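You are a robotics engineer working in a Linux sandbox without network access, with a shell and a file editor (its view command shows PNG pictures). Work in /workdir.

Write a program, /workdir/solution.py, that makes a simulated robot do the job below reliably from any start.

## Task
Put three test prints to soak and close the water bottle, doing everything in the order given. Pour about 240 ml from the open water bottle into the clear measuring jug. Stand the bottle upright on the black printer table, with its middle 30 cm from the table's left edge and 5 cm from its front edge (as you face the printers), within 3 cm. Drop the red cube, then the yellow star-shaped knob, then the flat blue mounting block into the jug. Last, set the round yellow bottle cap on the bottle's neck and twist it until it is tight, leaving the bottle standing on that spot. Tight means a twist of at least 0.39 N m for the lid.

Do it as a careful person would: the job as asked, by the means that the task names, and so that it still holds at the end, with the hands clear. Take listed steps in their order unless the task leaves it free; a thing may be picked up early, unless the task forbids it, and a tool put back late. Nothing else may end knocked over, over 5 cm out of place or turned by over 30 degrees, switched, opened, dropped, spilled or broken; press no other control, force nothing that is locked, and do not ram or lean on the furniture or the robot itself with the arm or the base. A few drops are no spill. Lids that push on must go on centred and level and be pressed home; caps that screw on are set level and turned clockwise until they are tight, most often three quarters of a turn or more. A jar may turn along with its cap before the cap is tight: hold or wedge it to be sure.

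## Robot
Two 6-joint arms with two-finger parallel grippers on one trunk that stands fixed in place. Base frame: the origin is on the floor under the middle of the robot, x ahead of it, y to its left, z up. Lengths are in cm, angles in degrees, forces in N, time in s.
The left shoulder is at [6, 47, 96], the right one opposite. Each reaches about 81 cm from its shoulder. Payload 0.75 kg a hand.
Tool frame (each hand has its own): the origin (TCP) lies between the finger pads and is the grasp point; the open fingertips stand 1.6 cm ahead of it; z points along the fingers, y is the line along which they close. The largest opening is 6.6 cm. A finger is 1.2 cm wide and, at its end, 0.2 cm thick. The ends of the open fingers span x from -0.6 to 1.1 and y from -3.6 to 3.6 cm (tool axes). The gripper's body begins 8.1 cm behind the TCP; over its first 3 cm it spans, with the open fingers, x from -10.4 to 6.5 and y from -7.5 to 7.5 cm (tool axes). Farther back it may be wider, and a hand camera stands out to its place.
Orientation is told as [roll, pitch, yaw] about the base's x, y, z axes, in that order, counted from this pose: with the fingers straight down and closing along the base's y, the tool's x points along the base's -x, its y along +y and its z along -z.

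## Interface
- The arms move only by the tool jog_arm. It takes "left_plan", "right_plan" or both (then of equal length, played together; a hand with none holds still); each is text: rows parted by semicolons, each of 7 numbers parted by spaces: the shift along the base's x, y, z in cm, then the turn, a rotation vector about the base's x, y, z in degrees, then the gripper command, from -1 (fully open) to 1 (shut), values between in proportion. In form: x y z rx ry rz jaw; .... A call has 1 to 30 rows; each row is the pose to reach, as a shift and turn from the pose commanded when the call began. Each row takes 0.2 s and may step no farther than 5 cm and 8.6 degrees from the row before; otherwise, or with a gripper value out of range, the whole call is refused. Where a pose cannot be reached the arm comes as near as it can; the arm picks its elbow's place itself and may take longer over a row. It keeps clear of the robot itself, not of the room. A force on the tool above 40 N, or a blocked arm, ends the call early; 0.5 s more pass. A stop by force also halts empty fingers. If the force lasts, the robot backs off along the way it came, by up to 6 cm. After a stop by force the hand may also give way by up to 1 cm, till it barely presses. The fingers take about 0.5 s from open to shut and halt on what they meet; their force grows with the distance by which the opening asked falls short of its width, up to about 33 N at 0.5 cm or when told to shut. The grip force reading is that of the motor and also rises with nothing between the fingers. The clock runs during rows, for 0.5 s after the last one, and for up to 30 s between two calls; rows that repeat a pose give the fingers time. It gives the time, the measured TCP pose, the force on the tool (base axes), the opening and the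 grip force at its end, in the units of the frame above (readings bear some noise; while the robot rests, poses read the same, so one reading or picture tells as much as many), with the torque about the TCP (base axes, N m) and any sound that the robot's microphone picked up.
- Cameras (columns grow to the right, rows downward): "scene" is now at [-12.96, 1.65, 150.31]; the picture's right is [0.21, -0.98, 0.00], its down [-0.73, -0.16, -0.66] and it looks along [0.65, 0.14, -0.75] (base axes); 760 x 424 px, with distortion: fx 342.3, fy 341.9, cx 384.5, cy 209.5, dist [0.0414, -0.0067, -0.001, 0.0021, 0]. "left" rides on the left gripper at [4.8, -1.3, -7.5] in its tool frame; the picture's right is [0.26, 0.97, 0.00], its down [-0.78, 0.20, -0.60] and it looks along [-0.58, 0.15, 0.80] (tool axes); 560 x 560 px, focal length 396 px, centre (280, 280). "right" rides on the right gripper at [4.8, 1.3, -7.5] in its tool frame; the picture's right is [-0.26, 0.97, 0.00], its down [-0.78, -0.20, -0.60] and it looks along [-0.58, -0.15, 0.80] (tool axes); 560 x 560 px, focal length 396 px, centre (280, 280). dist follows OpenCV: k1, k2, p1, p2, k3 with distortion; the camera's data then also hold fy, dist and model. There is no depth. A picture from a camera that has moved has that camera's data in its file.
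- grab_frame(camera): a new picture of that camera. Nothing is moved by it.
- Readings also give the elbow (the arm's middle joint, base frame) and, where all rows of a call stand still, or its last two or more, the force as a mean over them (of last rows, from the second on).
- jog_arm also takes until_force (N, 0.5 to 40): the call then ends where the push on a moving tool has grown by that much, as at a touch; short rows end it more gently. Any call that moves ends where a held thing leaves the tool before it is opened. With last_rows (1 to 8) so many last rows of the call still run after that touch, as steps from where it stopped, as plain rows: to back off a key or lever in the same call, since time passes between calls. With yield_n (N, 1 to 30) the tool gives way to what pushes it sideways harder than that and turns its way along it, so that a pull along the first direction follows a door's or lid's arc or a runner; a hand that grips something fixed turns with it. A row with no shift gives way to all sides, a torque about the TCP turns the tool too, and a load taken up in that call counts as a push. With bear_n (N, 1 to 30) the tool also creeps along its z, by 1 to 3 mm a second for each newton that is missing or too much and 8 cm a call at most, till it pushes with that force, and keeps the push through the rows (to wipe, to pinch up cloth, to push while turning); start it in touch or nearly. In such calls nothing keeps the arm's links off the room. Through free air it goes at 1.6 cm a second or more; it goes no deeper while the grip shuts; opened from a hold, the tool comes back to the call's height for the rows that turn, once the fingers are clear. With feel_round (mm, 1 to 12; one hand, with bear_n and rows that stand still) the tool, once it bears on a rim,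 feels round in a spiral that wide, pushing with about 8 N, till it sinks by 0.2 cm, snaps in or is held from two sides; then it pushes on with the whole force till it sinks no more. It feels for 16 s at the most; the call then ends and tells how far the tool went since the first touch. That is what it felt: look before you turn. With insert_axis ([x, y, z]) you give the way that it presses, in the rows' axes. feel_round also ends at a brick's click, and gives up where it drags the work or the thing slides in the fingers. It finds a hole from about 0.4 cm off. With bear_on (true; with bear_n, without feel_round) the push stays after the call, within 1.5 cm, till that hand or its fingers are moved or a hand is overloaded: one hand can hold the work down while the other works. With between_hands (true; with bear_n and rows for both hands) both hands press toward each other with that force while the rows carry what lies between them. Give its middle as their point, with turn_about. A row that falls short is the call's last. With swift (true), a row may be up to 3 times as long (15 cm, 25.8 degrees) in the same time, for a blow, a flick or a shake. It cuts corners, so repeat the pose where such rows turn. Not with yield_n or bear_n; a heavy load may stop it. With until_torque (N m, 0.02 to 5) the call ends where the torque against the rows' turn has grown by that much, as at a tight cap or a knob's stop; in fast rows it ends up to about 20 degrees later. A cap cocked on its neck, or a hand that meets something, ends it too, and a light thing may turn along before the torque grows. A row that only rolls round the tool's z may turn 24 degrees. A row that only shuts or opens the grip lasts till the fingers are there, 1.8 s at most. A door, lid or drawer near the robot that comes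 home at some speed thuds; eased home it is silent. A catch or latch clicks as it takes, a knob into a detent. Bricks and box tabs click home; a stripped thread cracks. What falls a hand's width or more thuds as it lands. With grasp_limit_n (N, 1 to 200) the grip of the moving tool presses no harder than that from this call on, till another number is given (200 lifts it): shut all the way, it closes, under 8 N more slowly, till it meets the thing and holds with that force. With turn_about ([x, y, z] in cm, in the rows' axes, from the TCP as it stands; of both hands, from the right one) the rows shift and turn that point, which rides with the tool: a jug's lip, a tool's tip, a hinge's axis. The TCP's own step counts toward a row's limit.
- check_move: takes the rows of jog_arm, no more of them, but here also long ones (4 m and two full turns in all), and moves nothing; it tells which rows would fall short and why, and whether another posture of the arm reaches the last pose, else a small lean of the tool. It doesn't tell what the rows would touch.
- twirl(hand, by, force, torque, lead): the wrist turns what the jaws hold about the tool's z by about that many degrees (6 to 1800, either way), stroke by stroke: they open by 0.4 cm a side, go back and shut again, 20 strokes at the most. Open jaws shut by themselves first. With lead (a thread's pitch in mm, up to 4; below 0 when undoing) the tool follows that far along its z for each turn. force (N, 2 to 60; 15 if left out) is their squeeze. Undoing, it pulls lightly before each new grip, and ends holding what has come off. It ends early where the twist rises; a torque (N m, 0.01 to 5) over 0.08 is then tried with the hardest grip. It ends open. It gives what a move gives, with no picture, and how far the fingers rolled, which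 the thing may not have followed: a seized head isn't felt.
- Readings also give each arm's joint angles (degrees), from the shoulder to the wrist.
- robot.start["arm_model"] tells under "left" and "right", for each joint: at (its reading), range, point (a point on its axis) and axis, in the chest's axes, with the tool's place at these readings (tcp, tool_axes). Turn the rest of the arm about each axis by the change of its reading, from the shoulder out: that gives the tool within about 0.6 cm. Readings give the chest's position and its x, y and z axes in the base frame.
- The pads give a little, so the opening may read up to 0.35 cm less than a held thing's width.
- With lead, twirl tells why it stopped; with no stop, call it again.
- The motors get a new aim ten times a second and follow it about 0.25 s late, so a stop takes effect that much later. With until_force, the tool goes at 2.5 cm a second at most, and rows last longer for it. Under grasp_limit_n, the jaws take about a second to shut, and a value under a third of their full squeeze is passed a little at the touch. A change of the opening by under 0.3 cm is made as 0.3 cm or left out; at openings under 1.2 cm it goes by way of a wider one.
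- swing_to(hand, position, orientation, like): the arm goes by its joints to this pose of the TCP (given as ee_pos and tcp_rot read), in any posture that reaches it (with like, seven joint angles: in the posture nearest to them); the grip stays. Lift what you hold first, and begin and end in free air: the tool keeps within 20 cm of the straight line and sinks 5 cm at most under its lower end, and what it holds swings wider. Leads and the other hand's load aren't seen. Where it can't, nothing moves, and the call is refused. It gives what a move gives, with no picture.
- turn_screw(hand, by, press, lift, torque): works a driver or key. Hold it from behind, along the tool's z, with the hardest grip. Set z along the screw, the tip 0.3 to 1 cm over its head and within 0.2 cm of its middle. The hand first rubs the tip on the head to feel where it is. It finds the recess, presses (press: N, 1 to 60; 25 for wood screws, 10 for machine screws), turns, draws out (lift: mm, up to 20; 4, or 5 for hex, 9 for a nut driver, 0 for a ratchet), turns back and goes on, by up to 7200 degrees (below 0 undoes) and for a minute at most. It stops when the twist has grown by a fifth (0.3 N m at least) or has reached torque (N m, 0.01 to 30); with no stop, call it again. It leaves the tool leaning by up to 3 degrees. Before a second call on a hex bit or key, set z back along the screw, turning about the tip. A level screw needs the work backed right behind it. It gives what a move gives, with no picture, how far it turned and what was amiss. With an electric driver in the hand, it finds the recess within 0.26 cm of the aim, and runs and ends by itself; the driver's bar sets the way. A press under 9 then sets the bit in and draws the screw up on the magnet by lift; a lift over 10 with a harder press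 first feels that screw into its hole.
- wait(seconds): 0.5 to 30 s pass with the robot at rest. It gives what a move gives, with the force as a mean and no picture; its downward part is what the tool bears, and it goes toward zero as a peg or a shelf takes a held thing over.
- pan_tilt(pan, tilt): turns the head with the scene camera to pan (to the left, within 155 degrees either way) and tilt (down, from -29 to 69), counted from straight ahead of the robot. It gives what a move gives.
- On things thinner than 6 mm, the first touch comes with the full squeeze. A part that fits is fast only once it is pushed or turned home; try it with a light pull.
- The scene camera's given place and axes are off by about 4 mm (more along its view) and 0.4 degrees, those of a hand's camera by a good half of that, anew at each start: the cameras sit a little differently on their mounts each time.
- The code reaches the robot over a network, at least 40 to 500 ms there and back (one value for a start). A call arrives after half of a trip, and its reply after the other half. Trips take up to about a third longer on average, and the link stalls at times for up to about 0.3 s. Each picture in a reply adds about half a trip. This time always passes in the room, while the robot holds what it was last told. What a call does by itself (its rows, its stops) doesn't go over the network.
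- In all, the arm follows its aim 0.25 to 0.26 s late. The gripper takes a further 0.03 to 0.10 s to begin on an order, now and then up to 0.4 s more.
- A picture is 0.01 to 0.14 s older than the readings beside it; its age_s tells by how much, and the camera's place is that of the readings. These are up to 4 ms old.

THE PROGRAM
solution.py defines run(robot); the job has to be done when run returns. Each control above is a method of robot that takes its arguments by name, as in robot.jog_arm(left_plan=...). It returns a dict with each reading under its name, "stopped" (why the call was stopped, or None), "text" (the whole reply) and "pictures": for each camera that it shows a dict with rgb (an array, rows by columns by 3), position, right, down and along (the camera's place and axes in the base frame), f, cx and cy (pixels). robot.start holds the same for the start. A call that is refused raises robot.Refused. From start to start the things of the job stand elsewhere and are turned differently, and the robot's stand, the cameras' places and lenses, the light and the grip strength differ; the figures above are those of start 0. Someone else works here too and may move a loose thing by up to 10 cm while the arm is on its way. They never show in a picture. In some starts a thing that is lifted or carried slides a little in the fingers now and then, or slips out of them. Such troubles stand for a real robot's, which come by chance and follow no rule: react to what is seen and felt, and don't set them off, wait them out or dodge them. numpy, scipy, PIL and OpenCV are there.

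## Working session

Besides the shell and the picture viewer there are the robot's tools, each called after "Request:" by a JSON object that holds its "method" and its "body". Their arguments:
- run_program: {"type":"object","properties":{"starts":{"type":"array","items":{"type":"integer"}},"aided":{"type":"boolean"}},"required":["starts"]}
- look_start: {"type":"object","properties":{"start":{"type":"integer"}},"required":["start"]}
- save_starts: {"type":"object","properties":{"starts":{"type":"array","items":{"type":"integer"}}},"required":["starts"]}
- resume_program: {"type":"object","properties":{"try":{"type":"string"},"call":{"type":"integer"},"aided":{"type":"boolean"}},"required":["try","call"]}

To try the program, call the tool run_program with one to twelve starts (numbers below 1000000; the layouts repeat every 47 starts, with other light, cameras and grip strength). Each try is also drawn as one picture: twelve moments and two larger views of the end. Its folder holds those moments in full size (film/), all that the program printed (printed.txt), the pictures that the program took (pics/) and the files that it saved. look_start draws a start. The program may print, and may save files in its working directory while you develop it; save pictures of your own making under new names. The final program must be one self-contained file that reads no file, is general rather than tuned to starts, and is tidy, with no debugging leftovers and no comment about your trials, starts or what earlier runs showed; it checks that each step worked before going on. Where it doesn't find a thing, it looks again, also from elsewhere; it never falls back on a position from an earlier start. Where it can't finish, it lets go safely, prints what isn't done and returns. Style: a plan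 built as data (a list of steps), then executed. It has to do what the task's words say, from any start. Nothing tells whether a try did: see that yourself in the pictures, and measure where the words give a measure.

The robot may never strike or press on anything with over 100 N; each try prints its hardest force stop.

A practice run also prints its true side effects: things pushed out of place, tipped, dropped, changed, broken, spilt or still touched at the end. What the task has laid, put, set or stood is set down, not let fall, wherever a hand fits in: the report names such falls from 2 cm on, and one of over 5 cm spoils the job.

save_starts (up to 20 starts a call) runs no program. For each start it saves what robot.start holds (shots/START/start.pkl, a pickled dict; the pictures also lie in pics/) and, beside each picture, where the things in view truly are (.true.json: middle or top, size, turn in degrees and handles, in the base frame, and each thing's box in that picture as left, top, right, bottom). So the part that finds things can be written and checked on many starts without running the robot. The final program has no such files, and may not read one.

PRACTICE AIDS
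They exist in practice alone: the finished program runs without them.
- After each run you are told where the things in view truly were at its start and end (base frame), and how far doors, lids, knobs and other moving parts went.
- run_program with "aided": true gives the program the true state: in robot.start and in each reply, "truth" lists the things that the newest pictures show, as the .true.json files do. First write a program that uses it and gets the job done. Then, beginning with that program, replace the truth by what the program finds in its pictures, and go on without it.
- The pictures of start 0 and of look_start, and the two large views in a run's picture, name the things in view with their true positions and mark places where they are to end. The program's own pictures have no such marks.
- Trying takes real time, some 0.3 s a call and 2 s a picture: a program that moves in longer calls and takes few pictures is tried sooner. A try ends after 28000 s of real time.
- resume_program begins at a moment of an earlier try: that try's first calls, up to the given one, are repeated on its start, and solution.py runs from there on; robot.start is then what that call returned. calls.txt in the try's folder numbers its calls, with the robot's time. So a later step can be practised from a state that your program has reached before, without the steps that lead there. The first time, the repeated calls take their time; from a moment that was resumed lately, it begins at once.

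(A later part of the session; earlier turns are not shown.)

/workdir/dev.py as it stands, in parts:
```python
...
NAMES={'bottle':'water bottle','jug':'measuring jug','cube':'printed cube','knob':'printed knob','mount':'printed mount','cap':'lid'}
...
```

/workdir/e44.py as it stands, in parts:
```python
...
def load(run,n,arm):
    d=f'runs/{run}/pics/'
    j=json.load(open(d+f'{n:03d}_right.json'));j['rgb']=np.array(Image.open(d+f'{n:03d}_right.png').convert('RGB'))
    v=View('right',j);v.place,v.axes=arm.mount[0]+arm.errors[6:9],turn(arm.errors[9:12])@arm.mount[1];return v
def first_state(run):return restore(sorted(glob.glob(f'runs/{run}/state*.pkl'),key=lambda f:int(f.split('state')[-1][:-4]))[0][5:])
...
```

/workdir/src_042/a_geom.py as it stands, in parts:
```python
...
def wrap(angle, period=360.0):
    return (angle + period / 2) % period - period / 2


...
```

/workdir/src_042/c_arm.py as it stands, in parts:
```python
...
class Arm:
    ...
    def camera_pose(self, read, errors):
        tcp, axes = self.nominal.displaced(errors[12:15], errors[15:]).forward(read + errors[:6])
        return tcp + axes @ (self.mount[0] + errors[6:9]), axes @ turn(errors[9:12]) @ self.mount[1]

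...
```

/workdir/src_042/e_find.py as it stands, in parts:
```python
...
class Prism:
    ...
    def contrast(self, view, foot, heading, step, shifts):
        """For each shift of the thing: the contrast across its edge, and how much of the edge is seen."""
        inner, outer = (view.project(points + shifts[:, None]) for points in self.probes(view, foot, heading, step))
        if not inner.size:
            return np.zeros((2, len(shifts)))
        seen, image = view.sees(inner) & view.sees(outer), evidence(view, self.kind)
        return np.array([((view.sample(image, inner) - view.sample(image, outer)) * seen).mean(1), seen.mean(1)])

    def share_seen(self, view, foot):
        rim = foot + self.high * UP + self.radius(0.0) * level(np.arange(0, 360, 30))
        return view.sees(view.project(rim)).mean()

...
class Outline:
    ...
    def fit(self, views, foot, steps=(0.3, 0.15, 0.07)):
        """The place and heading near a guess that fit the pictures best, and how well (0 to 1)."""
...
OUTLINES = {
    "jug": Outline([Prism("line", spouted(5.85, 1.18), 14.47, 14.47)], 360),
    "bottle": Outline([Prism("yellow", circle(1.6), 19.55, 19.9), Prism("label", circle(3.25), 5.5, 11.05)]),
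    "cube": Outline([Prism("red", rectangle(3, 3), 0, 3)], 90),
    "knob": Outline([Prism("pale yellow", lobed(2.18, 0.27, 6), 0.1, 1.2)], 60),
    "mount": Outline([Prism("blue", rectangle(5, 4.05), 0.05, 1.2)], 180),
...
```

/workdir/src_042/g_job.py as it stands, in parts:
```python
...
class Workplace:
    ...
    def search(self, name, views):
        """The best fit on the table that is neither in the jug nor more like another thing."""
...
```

```bash
cd /workdir; cat src/i_pick.py src/j_cap.py
```

```text
# ---------------------------------------------------------------- small things

# A part to pinch a thing by: its size (length and width, or diameter alone), the height of the pinch, the height of
# the surface that the fingertips stay above, how far off its middle and how aslant it may be taken, and its cost.
Part = namedtuple("Part", "size height floor slack lean cost")
PARTS = {"cube": [Part((3, 3), 2.0, 0.2, 0.7, 20, 0), Part((3, 3), 2.6, 1.0, 0.7, 12, 2)],
         "knob": [Part((1.9,), 2.2, 1.2, 0, 12, 0), Part((4.8,), 0.85, 0, 0, 4, 1)],
         "mount": [Part((5, 4.05), 0.85, 0, 1.3, 4, 0)],
         "cap": [Part((3.2,), 0.85, 0, 0, 0, 0)]}
TIP_GAP = 0.25

# How the hand comes to a part: the direction in which the fingers close, counted from the part's own heading, their
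# dip and sideways lean, their play around it, and how far off its middle they are, across and along that direction.
Pinch = namedtuple("Pinch", "closing dip lean play across along")
Pick = namedtuple("Pick", "cost arm part pinch joints")


def pinch_opening(part, pinch):
    width = part.size[0] if len(part.size) == 1 else np.abs(level(pinch.closing)[..., :2]) @ part.size
    return width + np.abs(pinch.lean) / 30 + pinch.play + 2 * np.abs(pinch.along)


def pinch_poses(part, pinch, foot, heading):
    """Poses in which the hand looks at a thing, is over it, is around it, and shuts on it."""
    closing, dip, lean, _, across, along = (np.asarray(value, float) for value in pinch)
    axes, ahead = tool_axes(heading + closing - 90, dip), level(heading + closing - 90)
    beyond = (part.height - part.floor - TIP_GAP - 0.6 * np.abs(np.cos(np.radians(dip)))) / np.sin(np.radians(dip))
    back = np.array([2.5, 0, 0, 0]) + 1.6 - np.minimum(beyond, 1.6)[..., None]
    steps = np.array([3.0, 1.5, 0, 0])[:, None] * UP - back[..., None] * axes[..., None, :, 2]
    leaning = turn(ahead * lean[..., None])
    height = part.height + np.abs(np.sin(np.radians(lean))) * pinch_opening(part, pinch) / 2
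    middle = foot + height[..., None] * UP + across[..., None] * ahead + along[..., None] * level(heading + closing)
    return middle[..., None, :] + steps @ leaning.mT, np.repeat((leaning @ axes)[..., None, :, :], 4, -3)


class Picking(Pouring):
    """Picking up the small things, setting them aside and dropping them into the jug."""

    def best_pinch(self, arm, name, part, pinches):
        """The best of these pinches (rows) for a part of a thing."""
        pinch, foot = Pinch(*np.transpose(pinches)), self.place_of(name)
        places, turns = pinch_poses(part, pinch, *self.room.things[name])
        opening, askew = pinch_opening(part, pinch), np.abs(wrap(pinch.closing, 90)) * (len(part.size) > 1)
        lifted = foot + Held.MIDDLE * UP + places[:, :2] - places[:, 2:]
        room = np.min([body.distance(lifted) for body in self.obstacles(arm, name, "table")], 0) - Held.RADII[name]
        cost = (part.cost + askew / 8 + np.abs(pinch.lean) / 3 + np.abs(pinch.dip - 90) / 20 + 5 * (1.8 - pinch.play)
                + 4 * np.abs(pinch.across) + 3 * np.abs(pinch.along) + 10 * np.maximum(opening - MAX_OPENING, 0)
                + 5 * np.maximum(0.3 - room, 0).sum(1))
        shut_by = np.outer(pinch.play / 2 + 2 * np.abs(pinch.along), [0, 0, 0, 1])
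        openings = np.minimum(opening, MAX_OPENING)[:, None] - shut_by
        way = self.best_way(arm, places, turns, cost, [name, "table"], openings, least=-1.0, plenty=1.5)
        return Pick(way.cost, arm, part, Pinch(*pinches[way.number]), way.joints)

    def plan_pick(self, name, arms):
        """The best way to pinch a thing: a rough search, then ever finer ones around its result."""
        self.place_of(name)
        picks, chance = [], np.random.default_rng(0)
        for arm, part in product(arms, PARTS[name]):
            leans = np.unique([-part.lean, 0, part.lean]) / 2
            rough = np.transpose(grid(np.arange(0, 360, 15), np.arange(20, 161, 10), leans, 1.4, 0, 0))
            low = -90, 15, -part.lean, 1.0, -part.slack, -part.slack
            high = 450, 165, part.lean, 1.8, part.slack, part.slack
            with suppress(Trouble):
                pick = self.best_pinch(arm, name, part, rough)
                for spread in (1, 1, 0.5, 0.25):
                    near = pick.pinch + scatter(chance, 600, spread * np.array([12, 9, 8, 0.4, 0.6, 0.5]))
                    pick = self.best_pinch(arm, name, part, np.vstack([pick.pinch, np.clip(near, low, high)]))
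                picks.append(pick)
        if not picks:
            raise Trouble(f"no hand fits around the {name}")
        return min(picks, key=lambda pick: pick.cost)

    def pinch(self, name, pick):
        """Shuts the fingers on a thing. Returns the places and the axes of the way back."""
        arm, (expected, heading) = pick.arm, self.room.things[name]
        arm.grip(pinch_opening(pick.part, pick.pinch))
        self.go(arm, pick.joints[0])
        arm.rest()
        seen = OUTLINES[name].fit([self.look(arm.name)], expected)
        log("pick", name, arm.name, np.array([pick.cost, wrap(heading + pick.pinch.closing - 90), *pick.pinch[1:]]), seen.foot - expected, round(seen.heading - heading), round(seen.quality, 2))
        if seen.quality < RECOGNISED[name] or norm(seen.foot - expected) > 0.8:
            raise Trouble(f"the {name} is not where it was")
        places, turns = pinch_poses(pick.part, pick.pinch, seen.foot, heading)
        arm.reach(places[1], turns[1], 0.8, within=0.2)
        arm.reach(places[2], turns[2], 0.4, within=0.15)
        log("   at", arm.pose[0] - places[2], arm.force)
        arm.grip(0, HARDEST)
        self.check_grip(arm, name)
        arm.held = Held(name, arm, seen.foot)
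        del self.room.things[name]
        return places[1::-1], turns[0]

    def lift(self, arm, places, axes):
        for place in places:
            arm.reach(place, axes, 0.7)
        log("   opening", arm.opening)
        self.check_grip(arm, arm.held.name)

    def pick_up(self, name, arms):
        """Returns the arm that holds the thing."""
        if not self.holder(name):
            pick = self.plan_pick(name, arms)
            self.lift(pick.arm, *self.pinch(name, pick))
        return self.holder(name)

    def check_grip(self, arm, name):
        if arm.opening < 0.8:
            raise Trouble(f"the {name} is not in the fingers")

    def set_down(self, arm):
        """Sets a held thing down on a free part of the table, if possible well away from the bottle's spot."""
        held, spot = arm.held, self.room.spot(*BOTTLE_SPOT)
        front, left, turned = grid(np.arange(2.5, 21, 1.5), np.arange(9, 54, 2), np.arange(-90, 91, 30))
        feet, axes = self.room.spot(front, left), about(2, turned) @ held.axes
        places = (feet - axes @ held.foot)[:, None] + np.array([5, 0])[:, None] * UP
        cost = norm(feet - spot) / 3 + np.abs(turned) / 60 + 20 * (left < BOTTLE_SPOT[1] + 15)
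        if held.name in PRINTS:
            cost += 20 * (norm(feet - spot) < 10)
        way = self.best_way(arm, places, np.repeat(axes[:, None], 2, 1), cost, ["table"], arm.opening + 1.8,
                            plenty=1.2, bends=(arm.bent,))
        foot, place, axes = feet[way.number], places[way.number, 1], axes[way.number]
        self.go(arm, way.joints[0])
        arm.reach(place + UP, axes, 0.8, within=0.2)
        arm.reach(place - 0.3 * UP, axes, 0.3)
        arm.rest()
        log("down", front[way.number], left[way.number], arm.pose[0] - place, arm.force)
        self.check_grip(arm, held.name)
        arm.grip(arm.opening + 1.8)
        arm.held, self.room.things[held.name] = None, (foot, turned[way.number])
        arm.reach(place + 3 * UP - 2.5 * axes[:, 2], axes, 0.8)
        seen = OUTLINES[held.name].fit([self.look(arm.name)], foot)
        log("   lies", seen.foot - foot, seen.quality)
        if seen.quality < RECOGNISED[held.name]:
            raise Trouble(f"the {held.name} does not lie where it was put")
        self.room.things[held.name] = seen[:2]

    def stand_bottle(self):
        """Stands the bottle on its spot, unless it is there. What lies in the way is set aside first."""
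        spot = self.room.spot(*BOTTLE_SPOT)
        if not self.holder("bottle") and norm(self.place_of("bottle") - spot) < 2.4:
            return self.check_places("bottle")
        for name in PARTS:
            if self.holder(name) or (name in self.room.things and norm(self.place_of(name) - spot) < 6.3):
                if self.holder("bottle"):
                    self.put_bottle(self.right.held.origin)
                arm = self.pick_up(name, self.arms.values())
                self.set_down(arm)
                self.park(arm)
        self.take_bottle()
        self.put_bottle(spot)

    def drop_in_jug(self, name):
        if name in self.placed:
            return
        arm = self.pick_up(name, self.arms.values())
        heading, dip, height, aside = grid(np.arange(0, 360, 15), np.arange(10, 171, 10),
                                           np.arange(10, 19.1, 1.5), [-1.5, 0, 1.5])
        axes = tool_axes(heading, dip)
        low = self.place_of("jug") + height[:, None] * UP + aside[:, None] * level(heading) - axes @ arm.load[0, :3]
        rise = np.maximum(JUG_HEIGHT + 4.5 - height, 1)[:, None, None] * np.array([1, 0.5, 0])[:, None]
        places = low[:, None] + rise * unit(UP - axes[:, None, :, 2]) / unit(UP - axes[:, None, :, 2])[..., 2:]
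        way = self.best_way(arm, places, np.repeat(axes[:, None], 3, 1), height + np.abs(aside),
                            opening=arm.opening + 1, least=0.6, plenty=1.2, bends=(arm.bent,))
        log("drop", heading[way.number], dip[way.number], height[way.number], aside[way.number], way.room)
        places, axes = places[way.number], axes[way.number]
        self.go(arm, way.joints[0])
        self.check_places("jug")
        arm.reach(places[2], axes, 1.0)
        self.check_grip(arm, name)
        arm.grip(arm.opening + 1)
        arm.held = None
        arm.rest()
        arm.reach(places[0], axes, 1.0)
        views = [self.look(arm.name)]
        self.park(arm)
        if not floats(name, views + [self.look("scene")], self.place_of("jug")):
            raise Trouble(f"the {name} is not seen in the jug")
        self.placed.append(name)
# ---------------------------------------------------------------- the cap

RING = Outline([Prism("pale yellow", circle(1.6), 19.6, 19.9)])
RIM, CAP_SEAT = 21.25, 20.55
CAP_IN_FINGERS = np.array([0, 0, 1.65])
WRIST_TRAVEL = 160

# The cap's way onto the neck: its tilt, how far short of the neck's axis and how far above the rim it is, cm a row.
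BESIDE_NECK = 28, 4.6, 2.0
HOOK_READY = 28, 0.9, 0.3
HOOKING = [((28, -0.3, 0.5), 0.2), ((0, -0.4, -0.5), 0.2), ((0, 0, -0.75), 0.2)]


class Capping(Picking):
    """Closing the bottle: the left hand steadies it, the right one works the cap."""

    def __init__(self, robot):
        super().__init__(robot)
        self.twisted = 0.0

    def upright_pinch(self):
        """The best way to take the cap from straight above, which screwing it on calls for."""
        pinches = np.transpose(grid(np.arange(0, 360, 10), 90, 0, 1.8, 0, 0))
        return self.best_pinch(self.right, "cap", PARTS["cap"][0], pinches)

    def cap_is_clear(self):
        """Whether the cap can be taken from above while the bottle is on its spot."""
        try:
            return norm(self.place_of("cap") - self.room.spot(*BOTTLE_SPOT)) > 13 and self.upright_pinch().cost < 10
        except Trouble:
            return False

    def clear_cap(self):
        for _ in range(3):
            if self.cap_is_clear():
                break
            self.set_down(self.pick_up("cap", [self.right]))
            self.park(self.right)

    def cap_pose(self, tilt, short, above):
        """A pose of the right hand with the cap at the neck, tilted in the arm's plane, the wrist wound back."""
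        arm, foot = self.right, self.place_of("bottle")
        outward = heading_of(foot - arm.chain.shoulder)
        axes = turn(-tilt * level(outward + 90)) @ tool_axes(outward + WRIST_TRAVEL, 90)
        cap = arm.held.foot if arm.held else CAP_IN_FINGERS
        return foot + (RIM + above) * UP - short * level(outward) - axes @ cap, axes

    def measure_cap(self, carried):
        """Finds the cap between the fingers. On the way it can only have sunk."""
        arm, held = self.right, self.right.held
        self.check_grip(arm, "cap")
        view = arm.look_at_fingers()
        view.place, view.axes = TOOL_DOWN @ view.place, TOOL_DOWN @ view.axes
        foot = TOOL_DOWN @ held.foot
        seen = OUTLINES["cap"].fit([view], foot, (0.2, 0.07, 0.03)).foot
        if carried:
            sight = seen - view.place
            seen = np.append(foot[:2], view.place[2] + sight[2] * (foot - view.place)[0] / sight[0])
        log("cap in hand", held.foot, TOOL_DOWN @ seen, view)
        held.foot = TOOL_DOWN @ seen * [1, 0, 1]

    def find_bottle_by(self, camera, outline, height):
        """Corrects the bottle's place by a look at its top. Returns whether that is seen."""
        view = self.look(camera) if camera == "scene" else self.right.look()
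        seen = outline.fit([view], self.place_of("bottle") + height * UP)
        log("top", seen.foot - height * UP - self.place_of("bottle"), seen.quality, view)
        if seen.quality > 0.25:
            self.room.things["bottle"] = seen.foot - height * UP, 0.0
        return seen.quality > 0.25

    def seat_cap(self):
        """Hooks the tilted cap over the neck, which centres it, then levels it and lets it go."""
        arm = self.right
        way_back = self.pinch("cap", self.upright_pinch())
        self.measure_cap(carried=False)
        self.lift(arm, *way_back)
        self.go(arm, arm.chain.inverse(*self.cap_pose(*BESIDE_NECK), 1))
        arm.rest()
        self.measure_cap(carried=True)
        if not self.find_bottle_by("right", RING, 0):
            raise Trouble("the bottle's neck is not seen")
        arm.reach(*self.cap_pose(*np.add(HOOK_READY, (0, 0.7, 0.7))), 0.5)
        arm.reach(*self.cap_pose(*HOOK_READY), 0.3, within=0.1)
        for pose, speed in HOOKING:
            arm.reach(*self.cap_pose(*pose), speed, 1.5)
            log("   hook", arm.pose[0] - self.cap_pose(*pose)[0], "T")
        self.check_grip(arm, "cap")
        arm.grip(5.5)
        arm.held, self.twisted = None, 0.0
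        self.placed.append("cap")

    def grip_seated_cap(self):
        arm = self.right
        arm.grip(5.5)
        above, axes = self.cap_pose(0, 0, 1.6)
        if norm(arm.pose[0] - above) < 4:
            arm.reach(above, arm.pose[1], 0.8)
        self.go(arm, arm.chain.inverse(above, axes, 1))
        arm.rest()
        if not self.find_bottle_by("right", OUTLINES["cap"], CAP_SEAT):
            self.placed.remove("cap")
            raise Trouble("the cap is not on the neck")
        arm.reach(*self.cap_pose(0, 0, CAP_SEAT - RIM), 0.5, within=0.12)
        arm.grip(0, HARDEST)
        self.check_grip(arm, "cap")
        arm.reach(arm.pose[0] - 0.4 * UP, arm.pose[1], 0.2)
        log("   gripped", arm.pose[0] - self.cap_pose(0, 0, CAP_SEAT - RIM)[0], arm.opening, "T")

    def twist_cap(self, most, spin, **options):
        """Turns the cap clockwise, as far as the wrist goes. Returns whether a stop that was asked for ended it."""
        arm, before = self.right, self.right.joints[5]
        stopped = arm.roll(min(most, WRIST_TRAVEL + 8 - before), spin, **options)
        self.twisted += arm.joints[5] - before
        log("   twisted", self.twisted, stopped, arm.torque[2], arm.opening, "T")
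        return stopped

    def tighten_cap(self):
        """Turns on in small steps. Returns whether the twist at the wrist came to be safely above what is asked."""
        twists = []
        while len(twists) < 12 and max(twists, default=0) < TIGHT + 0.22:
            self.twist_cap(4, 2)
            twists.append(self.right.torque[2])
        return max(twists) > TIGHT + 0.12

    def screw_cap(self):
        """Runs the cap down its thread and tightens it. A cap that jams early or never bites is taken off."""
        arm = self.right
        for _ in range(4):
            self.grip_seated_cap()
            if self.twist_cap(360, 5.5, until_torque=0.5 * TIGHT) or arm.torque[2] > 0.5 * TIGHT:
                if self.twisted < 150:
                    break
                if self.tighten_cap():
                    return
            elif self.twisted > 600:
                break
        else:
            raise Trouble("the cap is not tight yet")
        arm.roll(-WRIST_TRAVEL - 8 - arm.joints[5], 6)
        arm.held = Held("cap", arm, arm.pose[0] + arm.pose[1] @ CAP_IN_FINGERS)
        self.placed.remove("cap")
        arm.reach(arm.pose[0] + 4 * UP, arm.pose[1], 0.4)
        raise Trouble("the cap does not catch its thread")

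    def close_bottle(self):
        arm, steady = self.right, self.left
        if "cap" not in self.placed:
            self.clear_cap()
        self.stand_bottle()
        self.reach_around_bottle(steady, -45, (1, -1))
        if "cap" not in self.placed:
            self.seat_cap()
        self.grip_bottle(steady, HARDEST)
        self.screw_cap()
        arm.grip(MAX_OPENING)
        self.back_out(arm)
        self.park(arm)
        self.leave_bottle(steady)

    def leave_bottle_on_spot(self):
        if not self.right.held:
            self.find_bottle_by("scene", OUTLINES["bottle"], 0)
        log("off spot", self.right.held or self.place_of("bottle") - self.room.spot(*BOTTLE_SPOT))
        self.stand_bottle()
```

```bash
cd /workdir; cat src/a_geom.py src/b_view.py; cat dev.py
```

```text
"""Pours water into the jug, stands the bottle on its spot, drops three prints into the jug and caps the bottle.

The hand cameras first survey the table, which also calibrates the arms. PLAN, at the end, lists the steps.
"""
import copy
from collections import namedtuple
from contextlib import suppress
from itertools import product

import cv2
import numpy as np
from scipy import ndimage, sparse
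from scipy.optimize import least_squares
from scipy.sparse.csgraph import connected_components
from scipy.spatial.transform import Rotation

WATER = 240            # ml
BOTTLE_SPOT = 5, 30    # cm from the table's front edge and from its left edge
TIGHT = 0.39           # N m

HANDS = ("left", "right")
UP = np.array([0.0, 0.0, 1.0])
TOOL_DOWN = np.diag([-1.0, 1.0, -1.0])


def log(*words):
    pass


class Trouble(Exception):
    """A step could not be done."""


# ---------------------------------------------------------------- geometry (cm, degrees)

def turn(vector):
    return Rotation.from_rotvec(np.asarray(vector, float), degrees=True).as_matrix()


def turn_vector(matrix):
    return Rotation.from_matrix(matrix).as_rotvec(degrees=True)


def about(axis, angle):
    """Rotation matrices about the x (0), y (1) or z (2) axis, for one angle or many."""
    angle = np.radians(np.asarray(angle, float))
    i, j = (axis + 1) % 3, (axis + 2) % 3
    matrix = np.zeros(angle.shape + (3, 3))
    matrix[..., axis, axis] = 1
    matrix[..., i, i] = matrix[..., j, j] = np.cos(angle)
    matrix[..., j, i] = np.sin(angle)
    matrix[..., i, j] = -np.sin(angle)
    return matrix


def tool_axes(heading, dip, roll=0.0):
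    """Tool axes for fingers that point along a compass heading, dip degrees below level."""
    return about(2, heading) @ about(1, np.asarray(dip, float) - 90) @ TOOL_DOWN @ about(2, roll)


def level(heading):
    return about(2, heading)[..., 0]


def heading_of(vector):
    return np.degrees(np.arctan2(vector[..., 1], vector[..., 0]))


def norm(vector):
    return np.linalg.norm(vector, axis=-1)


def unit(vector):
    return vector / norm(vector)[..., None]


def wrap(angle, period=360.0):
    return (angle + period / 2) % period - period / 2


def grid(*choices):
    """All combinations of the choices, one array for each."""
    return [values.ravel() for values in np.meshgrid(*choices, indexing="ij")]


def scatter(chance, count, spread):
    """Rows of random changes with these spreads; each row leaves some of the values alone."""
    return spread * chance.normal(size=(count, len(spread))) * (chance.random((count, len(spread))) < 0.6)


class Kinematics:
    """One arm: shoulder yaw and pitch, elbow, and a roll-pitch-roll wrist."""

    JOINTS = [0, 1, 3, 4, 5, 6]

    def __init__(self, start, hand):
        model = start["arm_model"][hand]
        points = np.array(model["point"])[self.JOINTS]
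        upper = points[2] - points[1]
        self.side = np.sign(model["axis"][0][2])
        self.shoulder = points[1] + np.round(start["chest position"], 1)
        self.upper, self.fore = norm(upper), norm(points[4] - points[2])
        self.hand = norm(np.array(model["tcp"]) - points[4])
        outward = upper @ level(self.side * model["at"][0])
        self.bend = np.degrees(np.arctan2(outward, upper[2])) - model["at"][1]
        self.limits = np.array(model["range"])[self.JOINTS]
        self.base = np.eye(3)

    def displaced(self, shift, lean):
        """The same arm with its base shifted, and leaning about x and y."""
        chain = copy.copy(self)
        chain.shoulder, chain.base = self.shoulder + shift, turn([*lean, 0])
        return chain

    def links(self, joints):
        """Elbow, wrist, forearm axes, TCP and tool axes."""
        q = np.moveaxis(np.asarray(joints, float), -1, 0)
        yaw = self.base @ about(2, self.side * q[0])
        elbow = self.shoulder + self.upper * (yaw @ about(1, q[1] + self.bend))[..., 2]
        forearm = yaw @ about(1, q[1] + q[2] - 90)
        wrist = elbow + self.fore * forearm[..., 0]
        axes = forearm @ about(0, self.side * q[3]) @ about(1, q[4]) @ about(0, self.side * q[5]) @ about(1, 90)
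        return elbow, wrist, forearm, wrist + self.hand * axes[..., 2], axes

    def forward(self, joints):
        return self.links(joints)[3:]

    def inverse(self, tcp, axes, bent):
        """Joint angles with the wrist bent down (1) or up (-1); NaN where out of reach."""
        reach = (tcp - self.hand * axes[..., 2] - self.shoulder) @ self.base
        span = norm(reach)
        with np.errstate(invalid="ignore"):
            lift = np.degrees(np.arccos((self.upper ** 2 + span ** 2 - self.fore ** 2) / (2 * self.upper * span)))
            drop = np.degrees(np.arccos((self.fore ** 2 + span ** 2 - self.upper ** 2) / (2 * self.fore * span)))
        rise, yaw = np.degrees(np.arcsin(reach[..., 2] / span)), heading_of(reach)
        pitch = 90 - rise - lift - self.bend
        forearm = self.base @ about(2, yaw) @ about(1, drop - rise)
        m = np.swapaxes(forearm, -1, -2) @ axes @ about(1, -90)
        wrist = np.degrees([np.arctan2(bent * m[..., 1, 0], -bent * m[..., 2, 0]),
                            bent * np.arccos(np.clip(m[..., 0, 0], -1, 1)),
                            np.arctan2(bent * m[..., 0, 1], bent * m[..., 0, 2])])
        return np.stack([self.side * yaw, pitch, drop - rise + 90 - pitch,
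                         self.side * wrist[0], wrist[1], self.side * wrist[2]], -1)

    def refine(self, tcp, axes, joints):
        """The joint angles near the given ones that put the tool at this pose."""
        def error(q):
            place, turned = self.forward(q)
            return np.r_[place - tcp, 0.1 * turn_vector(turned @ axes.T), 0.003 * (q - joints)]
        return least_squares(error, joints, method="lm").x
# ---------------------------------------------------------------- pictures and self-calibration

class View:
    """A picture with the place and axes of its camera."""

    def __init__(self, name, picture, joints=None, opening=0.0):
        self.name, self.rgb, self.joints, self.opening = name, picture["rgb"], joints, opening
        self.place = np.array(picture["position"], float)
        self.axes = Rotation.from_matrix(np.array([picture[k] for k in ("right", "down", "along")]).T).as_matrix()
        self.told = self.place, self.axes
        self.focal = np.array([picture["f"], picture.get("fy", picture["f"])])
        self.centre = np.array([picture["cx"], picture["cy"]]) - 0.5
        self.distortion = np.array(picture.get("dist", np.zeros(5)), float)
        self.grey = cv2.cvtColor(self.rgb, cv2.COLOR_RGB2GRAY)
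        self.clear = np.full(self.grey.shape, 255, np.uint8)
        self.features, self.maps = None, {}

    def project(self, points):
        local = (np.asarray(points, float) - self.place) @ self.axes
        depth = np.maximum(local[..., 2], 0.1)
        x, y = local[..., 0] / depth, local[..., 1] / depth
        if self.distortion.any():
            k1, k2, p1, p2, k3 = self.distortion
            r2 = np.minimum(x * x + y * y, 4.0)
            gain = 1 + r2 * (k1 + r2 * (k2 + r2 * k3))
            x, y = (x * gain + 2 * p1 * x * y + p2 * (r2 + 2 * x * x),
                    y * gain + 2 * p2 * x * y + p1 * (r2 + 2 * y * y))
        return np.stack([x, y], -1) * self.focal + self.centre

    def flat(self, pixels):
        """Pixels as undistorted coordinates at unit depth."""
        scaled = (np.asarray(pixels, float) - self.centre) / self.focal
        return cv2.undistortPoints(scaled.reshape(-1, 1, 2), np.eye(3), self.distortion).reshape(scaled.shape)

    def sample(self, image, pixels):
        """Interpolated values of an image at these pixels; 0 outside it."""
        flat = np.clip(np.asarray(pixels, np.float32).reshape(-1, 2), -10, 5000)
        grid = np.concatenate([flat, np.zeros((-len(flat) % 512, 2), np.float32)]).reshape(-1, 512, 2)
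        values = cv2.remap(image, grid, None, cv2.INTER_LINEAR).reshape((-1,) + image.shape[2:])
        return values[:len(flat)].reshape(np.shape(pixels)[:-1] + image.shape[2:])

    def sees(self, pixels):
        return self.sample(self.clear, pixels) == 255

    def cover(self, points, margin=4):
        """Marks the outline of these points as hidden."""
        ahead = points[(points - self.place) @ self.axes[:, 2] > 0.1]
        if len(ahead) > 2:
            hull = cv2.convexHull(np.clip(self.project(ahead), -3e4, 3e4).astype(np.int32))
            cv2.fillConvexPoly(self.clear, hull, 0)
            cv2.polylines(self.clear, [hull], True, 0, 2 * margin)

    def cover_balls(self, centres, radii):
        depths = (centres - self.place) @ self.axes[:, 2]
        for pixel, size in zip(self.project(centres[depths > radii]), (radii / depths)[depths > radii]):
            middle = np.clip(pixel, -3e4, 3e4).astype(int).tolist()
            cv2.circle(self.clear, middle, int(1.15 * size * self.focal[0]), 0, -1)

    def keypoints(self):
        """SIFT points found in the picture as redrawn from straight above, where level surfaces look alike."""
        if self.features is None:
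            def ground(cells):
                return np.concatenate([cells * 0.1 + [20, -45], np.full(cells.shape[:-1] + (1,), 80.0)], -1)

            pixels = self.project(ground(np.stack(np.meshgrid(np.arange(620), np.arange(760)), -1)))
            above = self.sample(cv2.GaussianBlur(self.grey, (0, 0), 0.6), pixels)
            usable = cv2.erode(self.sees(pixels).astype(np.uint8), np.ones((9, 9)))
            sift = cv2.SIFT_create(2500, contrastThreshold=0.01, enable_precise_upscale=True)
            spots = sorted({(p.pt, p.size, p.octave) for p in sift.detect(above, usable)})
            points, marks = sift.compute(above, [cv2.KeyPoint(*pt, size, 0, 0, octave) for pt, size, octave in spots])
            self.features = np.zeros((0, 2)), np.zeros((0, 128), np.float32)
            if len(points) > 8:
                self.features = (self.flat(self.project(ground(np.array([p.pt for p in points])))),
                                 np.sqrt(marks / np.maximum(marks.sum(1, keepdims=True), 1)))
        return self.features


def matches(first, second):
    """Index pairs of the keypoints that two views share."""
    (flat_a, marks_a), (flat_b, marks_b) = first.keypoints(), second.keypoints()
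    if min(len(flat_a), len(flat_b)) < 20:
        return []
    likeness = marks_a @ marks_b.T
    a, b = np.arange(len(flat_a)), likeness.argmax(1)
    best, mutual = likeness[a, b], likeness.argmax(0)[b] == a
    likeness[a, b] = 0
    keep = mutual & (1 - best < 0.7 * (1 - likeness.max(1)))
    a, b = a[keep], b[keep]
    if len(a) < 20:
        return []
    _, agree = cv2.findEssentialMat(flat_a[a], flat_b[b], np.eye(3), cv2.USAC_MAGSAC, 0.999, 1.2 / first.focal[0])
    if agree is None or np.count_nonzero(agree) < 20:
        return []
    return list(zip(a[agree[:, 0] > 0], b[agree[:, 0] > 0]))


def sightings(views):
    """For each sighting of a point seen in several views: view number, point number, coordinates."""
    first = np.cumsum([0] + [len(view.keypoints()[0]) for view in views])
    links = np.array([(first[i] + a, first[j] + b) for i in range(len(views)) for j in range(i)
                      for a, b in matches(views[i], views[j])]).reshape(-1, 2)
    graph = sparse.coo_matrix((np.ones(len(links)), links.T), shape=(first[-1], first[-1]))
    point = connected_components(graph, directed=False)[1]
    view = np.repeat(np.arange(len(views)), np.diff(first))
    count = np.bincount(point)
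    distinct = np.bincount(np.unique(point * len(views) + view) // len(views))
    keep = ((count > 1) & (count == distinct))[point]
    flat = np.concatenate([v.keypoints()[0] for v in views])
    return view[keep], np.unique(point[keep], return_inverse=True)[1], flat[keep]


def summed(index, values, count):
    total = np.zeros((count,) + values.shape[1:])
    np.add.at(total, index, values)
    return total


def block_matrix(rows, columns, blocks, shape):
    i, j = np.indices(blocks.shape[1:])
    i, j = rows[:, None, None] * blocks.shape[1] + i, columns[:, None, None] * blocks.shape[2] + j
    return sparse.csr_matrix((blocks.ravel(), (i.ravel(), j.ravel())), shape=shape)


def table_points(points):
    """Which of the points lie on the table top: the most crowded level plane near the front."""
    near = (points[:, 0] > 20) & (points[:, 0] < 48) & (np.abs(points[:, 1]) < 35) & (np.abs(points[:, 2] - 72) < 10)
    if near.sum() < 30:
        raise Trouble("the table top is not seen")
    heights = points[near, 2]
    top = heights[np.argmax((np.abs(heights - heights[:, None]) < 0.3).sum(1))]
    basis, plane = np.c_[points[:, :2], np.ones(len(points))], np.array([0, 0, top])
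    for band in (0.6, 0.3, 0.2, 0.15):
        on = np.abs(basis @ plane - points[:, 2]) < band
        plane = np.linalg.lstsq(basis[on & near], points[on & near, 2], rcond=None)[0]
    return on & (points[:, 0] > 20) & (points[:, 0] < 70)


def adjust_bundle(views, model_pose, spread):
    """Fits the errors of joints and camera mounts, and the views' poses, to the points they share.

    The table top is taken to be level. Returns the errors and the table's points."""
    cam, pt, flat = sightings(views)
    if len(pt) < 200:
        raise Trouble("the pictures share too few points")
    cams, pts, errors = len(views), pt.max() + 1, np.zeros(len(spread))
    slack = np.tile(np.repeat([0.03, np.radians(0.04)], 3), cams)
    for view in views:
        view.place, view.axes = model_pose(view, errors)

    def off_model(trial):
        poses = [model_pose(view, trial) for view in views]
        return np.concatenate([np.r_[view.place - place, np.radians(turn_vector(view.axes @ axes.T))]
                               for view, (place, axes) in zip(views, poses)]) / slack

    on_table = np.zeros(pts, bool)
    for noise in (40, 30, 20, 12, 8, 5, 3, 2, 1.5, 1, 0.8, 0.7, 0.6, 0.6, 0.6, 0.6):
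        place, axes = np.array([v.place for v in views])[cam], np.array([v.axes for v in views])[cam]
        if noise > 1:
            ray = unit(np.einsum("nij,nj->ni", axes, np.c_[flat, np.ones(len(flat))]))
            across = np.eye(3) * 1.0001 - ray[:, :, None] * ray[:, None]
            target = across @ (place + 50 * ray)[..., None]
            points = np.linalg.solve(summed(pt, across, pts), summed(pt, target, pts))[..., 0]
        if noise == 0.7:
            on_table = table_points(points) & (np.bincount(pt) > 2)
        sight = points[pt] - place
        local = np.einsum("nji,nj->ni", axes, sight)
        depth = np.maximum(local[:, 2:], 3)
        miss = 400 * (local[:, :2] / depth - flat)
        weight = ((local[:, 2] > 3) / (noise ** 2 + (miss ** 2).sum(1)))[:, None, None]
        by_point = (400 / depth)[..., None] * (axes[:, :, :2] - axes[:, :, 2:] * (local[:, :2] / depth)[:, None]).mT
        by_camera = np.concatenate([-by_point, np.cross(by_point, sight[:, None])], 2)
        level_weight = on_table / 0.06 ** 2
        lift = points[:, 2] - points[:, 2] @ on_table / max(on_table.sum(), 1)
        point_normal = summed(pt, weight * by_point.mT @ by_point, pts) + 1e-3 * np.eye(3)
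        point_normal[:, 2, 2] += level_weight
        point_pull = summed(pt, weight * by_point.mT @ miss[..., None], pts).ravel()
        point_pull[2::3] += level_weight * lift
        inverse = block_matrix(np.arange(pts), np.arange(pts), np.linalg.inv(point_normal), (3 * pts, 3 * pts))

        # The unknowns besides the points: the views' poses, the table's height, the errors.
        shared = sparse.vstack([block_matrix(cam, pt, weight * by_camera.mT @ by_point, (6 * cams, 3 * pts)),
                                sparse.csr_matrix(-np.outer(level_weight, UP).reshape(1, -1))])
        own = sparse.block_diag([block_matrix(cam, cam, weight * by_camera.mT @ by_camera, (6 * cams, 6 * cams)),
                                 [[level_weight.sum() + 1e-6]]])
        own_pull = np.r_[summed(cam, weight * by_camera.mT @ miss[..., None], cams).ravel(), -level_weight @ lift]
        off, split = off_model(errors), 6 * cams + 1
        by_error = np.array([off_model(errors + 0.01 * e) - off for e in np.eye(len(errors))]).T / 0.01
        tie = np.c_[np.diag(1 / slack), np.zeros(6 * cams), by_error]
        normal, pull = tie.T @ tie, tie.T @ off
        normal[:split, :split] += (own - shared @ inverse @ shared.T).toarray()
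        normal[split:, split:] += np.diag(spread ** -2.0)
        pull += np.r_[own_pull - shared @ (inverse @ point_pull), errors / spread ** 2]
        step = -np.linalg.solve(normal, pull)
        errors = errors + step[split:]
        points = points - (inverse @ (point_pull + shared.T @ step[:split])).reshape(-1, 3)
        for view, change in zip(views, step[:6 * cams].reshape(-1, 6)):
            view.place, view.axes = view.place + change[:3], turn(np.degrees(change[3:])) @ view.axes
    log("support", np.bincount(cam, norm(miss) < 1.2, cams).astype(int))
    if np.median(np.bincount(cam, norm(miss) < 1.2, cams)) < 50:
        raise Trouble("the pictures do not fit together")
    return errors, points[on_table]
from sol import *
import pickle,os,time,sol,copy,traceback
np.set_printoptions(precision=2,suppress=True,linewidth=220)
def fmt(x):
    if isinstance(x,(float,np.floating)):return f'{x:.2f}'
    if isinstance(x,(tuple,list)):return '('+' '.join(map(fmt,x))+')'
    return ' '.join(str(x).split()).replace('[ ','[')
def P(*a):print(*map(fmt,a),file=open('o.txt','a'))
NAMES={'bottle':'water bottle','jug':'measuring jug','cube':'printed cube','knob':'printed knob','mount':'printed mount','cap':'lid'}
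CUR={'views':[],'rec':None}
class Rec:
    """records all calls"""
    def __init__(s,robot):s._r=robot;s.start=robot.start;s.Refused=robot.Refused;s.log=[('start',{},robot.start)];s.n=0;s.true={};CUR['rec']=s
    def __getattr__(s,n):
        if n.startswith('_'):raise AttributeError(n)
        def f(**k):
            r=getattr(s._r,n)(**k);s.n+=1;s.log.append((n,k,{a:b for a,b in r.items() if a!='pictures'}))
            if r.get('stopped'):P('STOP',s.n,n,r['stopped'][:120])
            if r.get('sound') or r.get('sounds'):P('SOUND',s.n,r.get('sound') or r.get('sounds'))
            for t in r.get('truth') or []:
                if 'centre' in t and t['name'] in NAMES.values():
                    o=s.true.get(t['name']);s.true[t['name']]=t
                    if o and min(o['centre'][2],t['centre'][2])>0 and abs(o['centre'][2]-t['centre'][2])<.3 and norm(np.array(o['centre'])-t['centre'])>.7 and t.get('foot_top_z',[99])[0]<76.3:P('MOVED',s.n,n,t['name'],o['centre'],t['centre'],t.get('tilt'))
            return r
        return f
    def __reduce__(s):return (int,(s.n,))
    def save(s):pickle.dump(s.log,open('log.pkl','wb'));pickle.dump(CUR['views'],open('V.pkl','wb'))
def keep(job):pickle.dump(job,open(f'state{job.robot.n}.pkl','wb'))
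def log(*a):
    R=CUR['rec']
    if R is None:return
    for x in a:
        if isinstance(x,View):
            v=copy.copy(x);v.maps={};v.features=None;v.n=R.n;v.true=dict(R.true);v.original=None;CUR['views'].append(v)
    if a[0]=='view':return
    if a[0]=='done':keep(a[2]);P('== done',a[1],'state',R.n,'t',max(x.time for x in a[2].arms.values()));return
    def T():
        if 'lid' not in R.true or 'water bottle' not in R.true:return ''
        a,b=R.true['lid'],R.true['water bottle']
        return np.array(a['centre'])-b['centre'],a['tilt'],b['tilt'],a['yaw'],b['yaw']
    P(R.n,*[T() if isinstance(x,str) and x=='T' else x for x in a if not isinstance(x,View)])
sol.print=P;sol.log=log
def restore(path,robot=None):
    job=pickle.load(open('/workdir/runs/'+path,'rb'))
    if hasattr(job,'finished'):job.placed=job.finished
    job.twisted=getattr(job,'twisted',0.);job.doubts=getattr(job,'doubts',[])
    if robot is not None:
        R=Rec(robot);R.n=job.robot;job.robot=R;R.start=pickle.load(open('/workdir/runs/'+path.split('/')[0]+'/log.pkl','rb'))[0][2]
        R.log[0]=('start',{},R.start)
        for a in job.arms.values():a.robot=R
    return job
def full(robot):
    R=Rec(robot)
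    try:sol.run(R)
    except Exception:P(traceback.format_exc()[-900:])
    finally:R.save()
def resume(robot,path,first,last=99):
    J=restore(path,robot)
    try:
        for words,step,args in PLAN[first:last]:
            if not J.carry_out(step,args):P('FAILED',words);J.let_go();break
            log('done',words,J)
    except Exception:P(traceback.format_exc()[-900:])
    finally:J.robot.save()
def which(robot):
    for s in range(47):
        if pickle.load(open(f'/workdir/shots/{s}/start.pkl','rb'))['left_ee_pos']==robot.start['left_ee_pos']:return s
def slip(robot,name,rise):
    """the thing is let fall once, when it has been lifted this high"""
    jog=Arm.jog;todo=[1]
    def new(arm,commands,**o):
        if todo and arm.held and arm.held.name==name and arm.jaw>.9:
            z=(lambda t,a:(t+a@arm.held.foot)[...,2]-76)(*arm.chain.forward(np.array(commands)+arm.errors[:6]))
            if z.max()>rise and z[0]<rise:
                k=int(np.argmax(z>rise));jog(arm,commands[:k+1]);todo.pop();P('INJECT slip',name,z[k])
                for j in(-.9,1):arm.note(arm.robot.jog_arm(**{arm.name+'_plan':';'.join([f'0 0 0 0 0 0 {j}']*4)}))
                raise Trouble('injected slip')
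        return jog(arm,commands,**o)
    Arm.jog=new
def jam(robot):
    tw=Capping.twist_cap;todo=[1]
    def new(s,most,spin,**o):
        if todo:todo.pop();tw(s,60,spin);P('INJECT jam');return True
        return tw(s,most,spin,**o)
    Capping.twist_cap=new
def faulty(robot,table):
    for f,*a in table[which(robot)]:f(robot,*a)
    full(robot)
```

```bash
cd /workdir; cat e44.py; echo ----; cat e46.py; echo ---; cat ed.py; cat show.sh; ls runs | tail -50 | tr '\n' ' '
```

```text
from dev import *
import json,glob
from PIL import Image
def load(run,n,arm):
    d=f'runs/{run}/pics/'
    j=json.load(open(d+f'{n:03d}_right.json'));j['rgb']=np.array(Image.open(d+f'{n:03d}_right.png').convert('RGB'))
    v=View('right',j);v.place,v.axes=arm.mount[0]+arm.errors[6:9],turn(arm.errors[9:12])@arm.mount[1];return v
def first_state(run):return restore(sorted(glob.glob(f'runs/{run}/state*.pkl'),key=lambda f:int(f.split('state')[-1][:-4]))[0][5:])
def case101():
    J=first_state('043_start101');arm=J.right
    L=pickle.load(open('runs/043_start101/log.pkl','rb'))
    i=next(i for i,(n,k,r) in enumerate(L) if k.get('grasp_limit_n')==25);arm.note(L[i][2])
    arm.look_at_fingers=lambda:load('042_start101',142,arm)
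    return arm,HeldBottle(arm,J.room.things['bottle'][0])
def draw(B,v):
    im=v.rgb[...,::-1].copy()
    a=unit(np.cross(B.upward,[0,1,0]));b=np.cross(B.upward,a);t=np.radians(np.arange(0,360,6))[:,None]
    for h,r in((19.75,1.6),(21.3,1.3),(11.05,3.2),(5.5,3.2)):
        for p in v.project(B.foot+h*B.upward+r*(np.cos(t)*a+np.sin(t)*b)):cv2.circle(im,np.clip(p,-999,999).astype(int).tolist(),2,(0,0,255),-1)
    return im
if __name__=='__main__':
    from mont import mont
    arm,B=case101()
    sol.log=lambda *a:print('  ',*a)
    ims=[draw(B,B.picture)]
    HeldBottle.SLIDE=np.array([2,0.02,0.5,2.5,6,1.5])
    for n in(146,164,195,205,304):
        v=load('042_start101',n,arm);print(n,end='');B.slide=np.array([3,0,0,0,0,0.]);B.update(v);ims.append(draw(B,v))
    mont(ims,3,'m.png',.7)
----
from dev import *
import glob,json
def tours():
    for d in sorted(glob.glob('runs/0*')):
        if not os.path.exists(d+'/V.pkl') or d[5:8]<'025':continue
        V=pickle.load(open(d+'/V.pkl','rb'))
        if len(V)<17 or V[0].n>6 or 'measuring jug' not in V[16].true:continue
        yield d[5:],V[1:17],V[16].true['measuring jug']
if __name__=='__main__':
  for run,tour,t in tours():
    foot=np.array([*t['centre'][:2],76.0])-1.45*level(t['yaw'])
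    try:
        for v in tour:v.maps={}
        f=next(OUTLINES['jug'].candidates(tour,(foot[:2]-6,foot[:2]+6),76.0))
    except Exception as e:print(run,e);continue
    print(run,t['yaw'],round(wrap(f.heading-t['yaw'])),round(float(f.quality),2),end=' | ')
---
def sub(f,a,b):
    f='/workdir/src/'+f;s=open(f).read();assert s.count(a)==1,(f,a,s.count(a));open(f,'w').write(s.replace(a,b))
def cut(f,a,z,b):
    """replace from a up to (not including) z; z None = end"""
    f='/workdir/src/'+f;s=open(f).read();assert s.count(a)==1,(f,a,s.count(a));i=s.index(a);j=s.index(z,i+1) if z else len(s);open(f,'w').write(s[:i]+b+s[j:])
# brief log of a run
for d in "$@"; do echo "=== $d"; grep -v 'check \|slid\|floats\|search\|support\|errors\|cap in hand\| at \|opening\|tilt \|hook\|twisted\|gripped\|STOP.*torque grew\|== done\|corner\| lies' runs/$d/o.txt | grep -v "${X:-found}" | cut -c1-140; done
016_start2 017_start2 018_start2 019_start2 020_start2 021_start2 022_start2 023_start2 024_start2 025_start2 026_start6 027_start6 028_start6 029_start6 030_start6 031_start6 032_start6 033_start6 034_start6 035_start6 036_start6 037_start6 038_start17 038_start41 039_start17 039_start33 039_start37 039_start41 040_start47 040_start56 040_start57 040_start58 040_start67 040_start71 040_start81 040_start92 041_start12 041_start20 041_start3 041_start34 042_start101 042_start102 042_start108 042_start109 042_start110 042_start112 043_start101 043_start102 043_start108 044_start101 
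```

```bash
cd /workdir; cat > e46.py <<'E'
from dev import *
from e44 import first_state
import glob,json
def tours():
    for d in sorted(glob.glob('runs/0*')):
        if not os.path.exists(d+'/V.pkl') or d[5:8]<'025' or not glob.glob(d+'/state*'):continue
        V=pickle.load(open(d+'/V.pkl','rb'))
        if len(V)<17 or V[0].n>6 or 'measuring jug' not in V[16].true:continue
        J=first_state(d[5:])
        for v in V[1:17]:
            v.place,v.axes=J.arms[v.name].camera_pose(v.joints,J.arms[v.name].errors);v.maps={}
        yield d[5:],J,V[1:17],V[16].true['measuring jug']
if __name__=='__main__':
  T=[]
  for run,J,tour,t in tours():
    f=J.search('jug',tour)
    print(run,t['yaw'],round(wrap(f.heading-t['yaw'])),round(float(f.quality),2),f.foot[:2]-t['centre'][:2],round(wrap(J.room.things['jug'][1]-t['yaw'])))
    for v in tour:v.maps={}
    T.append((run,tour,t,f))
  pickle.dump(T,open('tours.pkl','wb'))
E
OMP_NUM_THREADS=1 python3 e46.py
```

```text
026_start6 -14.0 0 0.7 [-1.8   0.64] 0
038_start17 12.0 0 0.62 [-1.41 -0.18] 0
038_start41 -95.0 2 0.68 [0.11 2.08] 1
039_start17 12.0 0 0.64 [-1.4 -0.2] 1
039_start33 -108.0 1 0.7 [0.82 1.2 ] 0
039_start37 93.0 -1 0.72 [ 0.51 -1.7 ] -1
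039_start41 -95.0 1 0.68 [0.2  2.08] 1
040_start47 34.0 0 0.68 [-1.35 -1.07] 0
040_start56 48.0 0 0.69 [-1.21 -0.78] 0
040_start57 -31.0 0 0.74 [-1.65  0.95] 0
040_start58 165.0 0 0.62 [ 1.1  -0.82] -1
040_start67 15.0 0 0.65 [-1.22 -0.7 ] 0
040_start71 13.0 0 0.7 [-1.54 -0.33] 0
040_start81 43.0 -169 0.51 [-1.05 -1.31] -168
040_start92 21.0 -1 0.69 [-1.58 -0.29] -1
041_start12 146.0 1 0.69 [ 0.85 -0.47] 1
041_start20 15.0 0 0.66 [-1.56 -0.57] 0
041_start3 19.0 0 0.71 [-1.05 -0.3 ] 0
041_start34 43.0 168 0.51 [-1.08 -1.25] 167
043_start101 15.0 1 0.68 [-1.72 -0.65] -69
043_start102 -138.0 179 0.48 [0.85 1.29] -176
043_start108 138.0 1 0.63 [ 1.   -0.96] 1
```

```bash
cd /workdir; grep -h 'found jug' runs/043_start101/o.txt runs/043_start102/o.txt; cat > e47.py <<'E'
from dev import *
T=pickle.load(open('tours.pkl','rb'))
part=OUTLINES['jug'].parts[0]
for run,tour,t,f in T:
    if run not in('040_start81','043_start101','043_start102','040_start57'):continue
    print(run,t['yaw'],f.heading,f.quality)
    views=[v for v in tour if part.share_seen(v,f.foot)]
    H=t['yaw']+np.arange(0,360,15.)
    for step in(.3,.15,.07):
        shifts=step*np.stack(np.meshgrid(np.arange(-3,4),np.arange(-3,4),[0]),-1).reshape(-1,3)
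        total,seen=np.sum([[part.contrast(v,f.foot,h,step,shifts) for h in H] for v in views],0).swapaxes(0,1)
        sc=total/np.maximum(seen,.5+.2*len(tour))
        print(step,(100*sc.max(1)).round().astype(int))
E
OMP_NUM_THREADS=1 python3 e47.py
```

```text
56 found jug ([35.57 9.28 75.99] -53.59 0.47)
57 found jug ([38.35 14.39 75.97] 45.95 0.48)
221 found jug ([38.35 14.43 75.97] 46.77 0.49)
040_start57 -31.0 328.7157040975786 0.7354132196578114
0.3 [74 59 56 53 50 48 46 47 45 44 42 43 45 44 43 44 43 45 46 49 51 54 57 61]
0.15 [74 59 56 53 50 48 46 47 47 44 46 50 49 47 48 48 47 46 46 49 51 54 57 61]
0.07 [74 59 57 54 52 51 50 50 49 48 48 50 52 52 50 49 48 50 49 50 52 54 57 61]
040_start81 43.0 233.56386706835875 0.5058487437162369
0.3 [54 47 43 40 39 38 40 42 44 46 48 50 50 49 49 46 44 41 40 39 41 42 44 47]
0.15 [67 53 47 45 44 44 45 45 44 46 48 50 50 49 49 46 44 45 45 45 45 47 49 53]
0.07 [70 56 52 49 46 46 46 48 49 49 49 50 50 49 49 49 48 47 46 46 47 50 53 57]
043_start101 15.0 16.23483116277102 0.680645014469322
0.3 [68 55 53 49 46 44 43 43 44 42 43 43 43 42 42 42 41 41 41 41 44 47 50 53]
0.15 [68 55 53 49 46 44 43 43 44 45 46 47 45 44 46 45 42 43 42 41 44 47 50 53]
0.07 [68 55 53 49 46 45 45 45 47 46 47 48 50 50 47 48 46 45 45 45 46 49 52 54]
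043_start102 -138.0 40.839487217128784 0.47980289873192883
0.3 [53 48 45 44 42 41 41 41 43 45 48 49 48 47 43 43 40 41 40 39 41 45 46 47]
0.15 [61 52 49 46 43 43 43 42 43 45 48 49 48 47 43 43 41 44 46 45 46 49 50 52]
0.07 [67 58 55 53 48 47 46 46 46 47 48 49 48 47 45 46 46 46 47 46 48 52 54 57]
```

```bash
cd /workdir; cat > e47.py <<'E'
from dev import *
T=pickle.load(open('tours.pkl','rb'))
O=OUTLINES['jug'];rng=np.random.default_rng(0)
bad=np.zeros(3);q=[]
for run,tour,t,f in T:
    for sub in (tour,tour[:8],tour[8:]):
        foot=f.foot+np.r_[rng.normal(size=2)*.25,0]
        r=O.fit(sub,foot,(.3,))
        a=O.fit(sub,r.foot);b=O.fit(sub,r.foot,(.12,.12,.07));c=O.fit(sub,a.foot,(.12,.07))
        e=[abs(wrap(x.heading-t['yaw'])) for x in(a,b,c)]
        bad+=np.array(e)>10
        if max(e)>5:print(run,len(sub),np.round(e),[round(float(x.quality),2) for x in(a,b,c)])
    for v in tour:v.maps={}
print(bad)
E
time OMP_NUM_THREADS=1 python3 e47.py
```

```text
026_start6 8 [164.   0.   1.] [0.51, 0.69, 0.69]
038_start41 8 [17.  1.  1.] [0.54, 0.72, 0.71]
039_start33 8 [125.   1.   1.] [0.47, 0.7, 0.7]
039_start41 8 [28.  1.  1.] [0.53, 0.7, 0.71]
040_start58 8 [131.   1.   1.] [0.51, 0.73, 0.72]
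043_start101 16 [146.   1.   0.] [0.48, 0.68, 0.68]
[6. 0. 0.]
real	0m38.662s
user	0m38.290s
sys	0m0.368s
```

```bash
cd /workdir; cat > e47.py <<'E'
from dev import *
T=pickle.load(open('tours.pkl','rb'))
rng=np.random.default_rng(0)
for name,O in OUTLINES.items():
  if not O.symmetry:continue
  E=[];Q=[]
  for run,tour,t,f in T:
    t=tour[-1].true.get(NAMES[name])
    if not t:continue
    for sub in (tour,tour[:8],tour[8:]):
        foot=(f.foot if name=='jug' else np.r_[t['centre'][:2],76])+np.r_[rng.normal(size=2)*.25,0]
        r=O.fit(sub,foot,(.3,))
        R=[O.fit(sub,r.foot,s) for s in((.3,.15,.07),(.12,.3,.15,.07),(.15,.3,.15,.07))]
        E.append([wrap(x.heading-t['yaw'],O.symmetry) for x in R]);Q.append([x.quality for x in R])
    for v in tour:v.maps={}
  E=np.array(E);Q=np.array(Q);E=wrap(E-np.median(E,0),O.symmetry)
  print(name,np.median(np.abs(E),0),(np.abs(E)>8).sum(0),len(E),np.median(Q,0),np.percentile(Q,5,0))
E
time OMP_NUM_THREADS=1 python3 e47.py
```

```text
jug [0.51 0.54 0.4 ] [6 0 0] 66 [0.69 0.69 0.69] [0.48 0.5  0.5 ]
cube [0.6  0.55 0.57] [0 0 0] 66 [0.82 0.83 0.83] [0.68 0.69 0.69]
knob [0.53 0.57 0.46] [0 0 0] 66 [0.67 0.68 0.68] [0.32 0.33 0.33]
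mount [0.   0.36 0.4 ] [0 0 0] 66 [0.77 0.78 0.78] [0.52 0.52 0.52]
real	2m49.353s
user	2m46.913s
sys	0m2.412s
```

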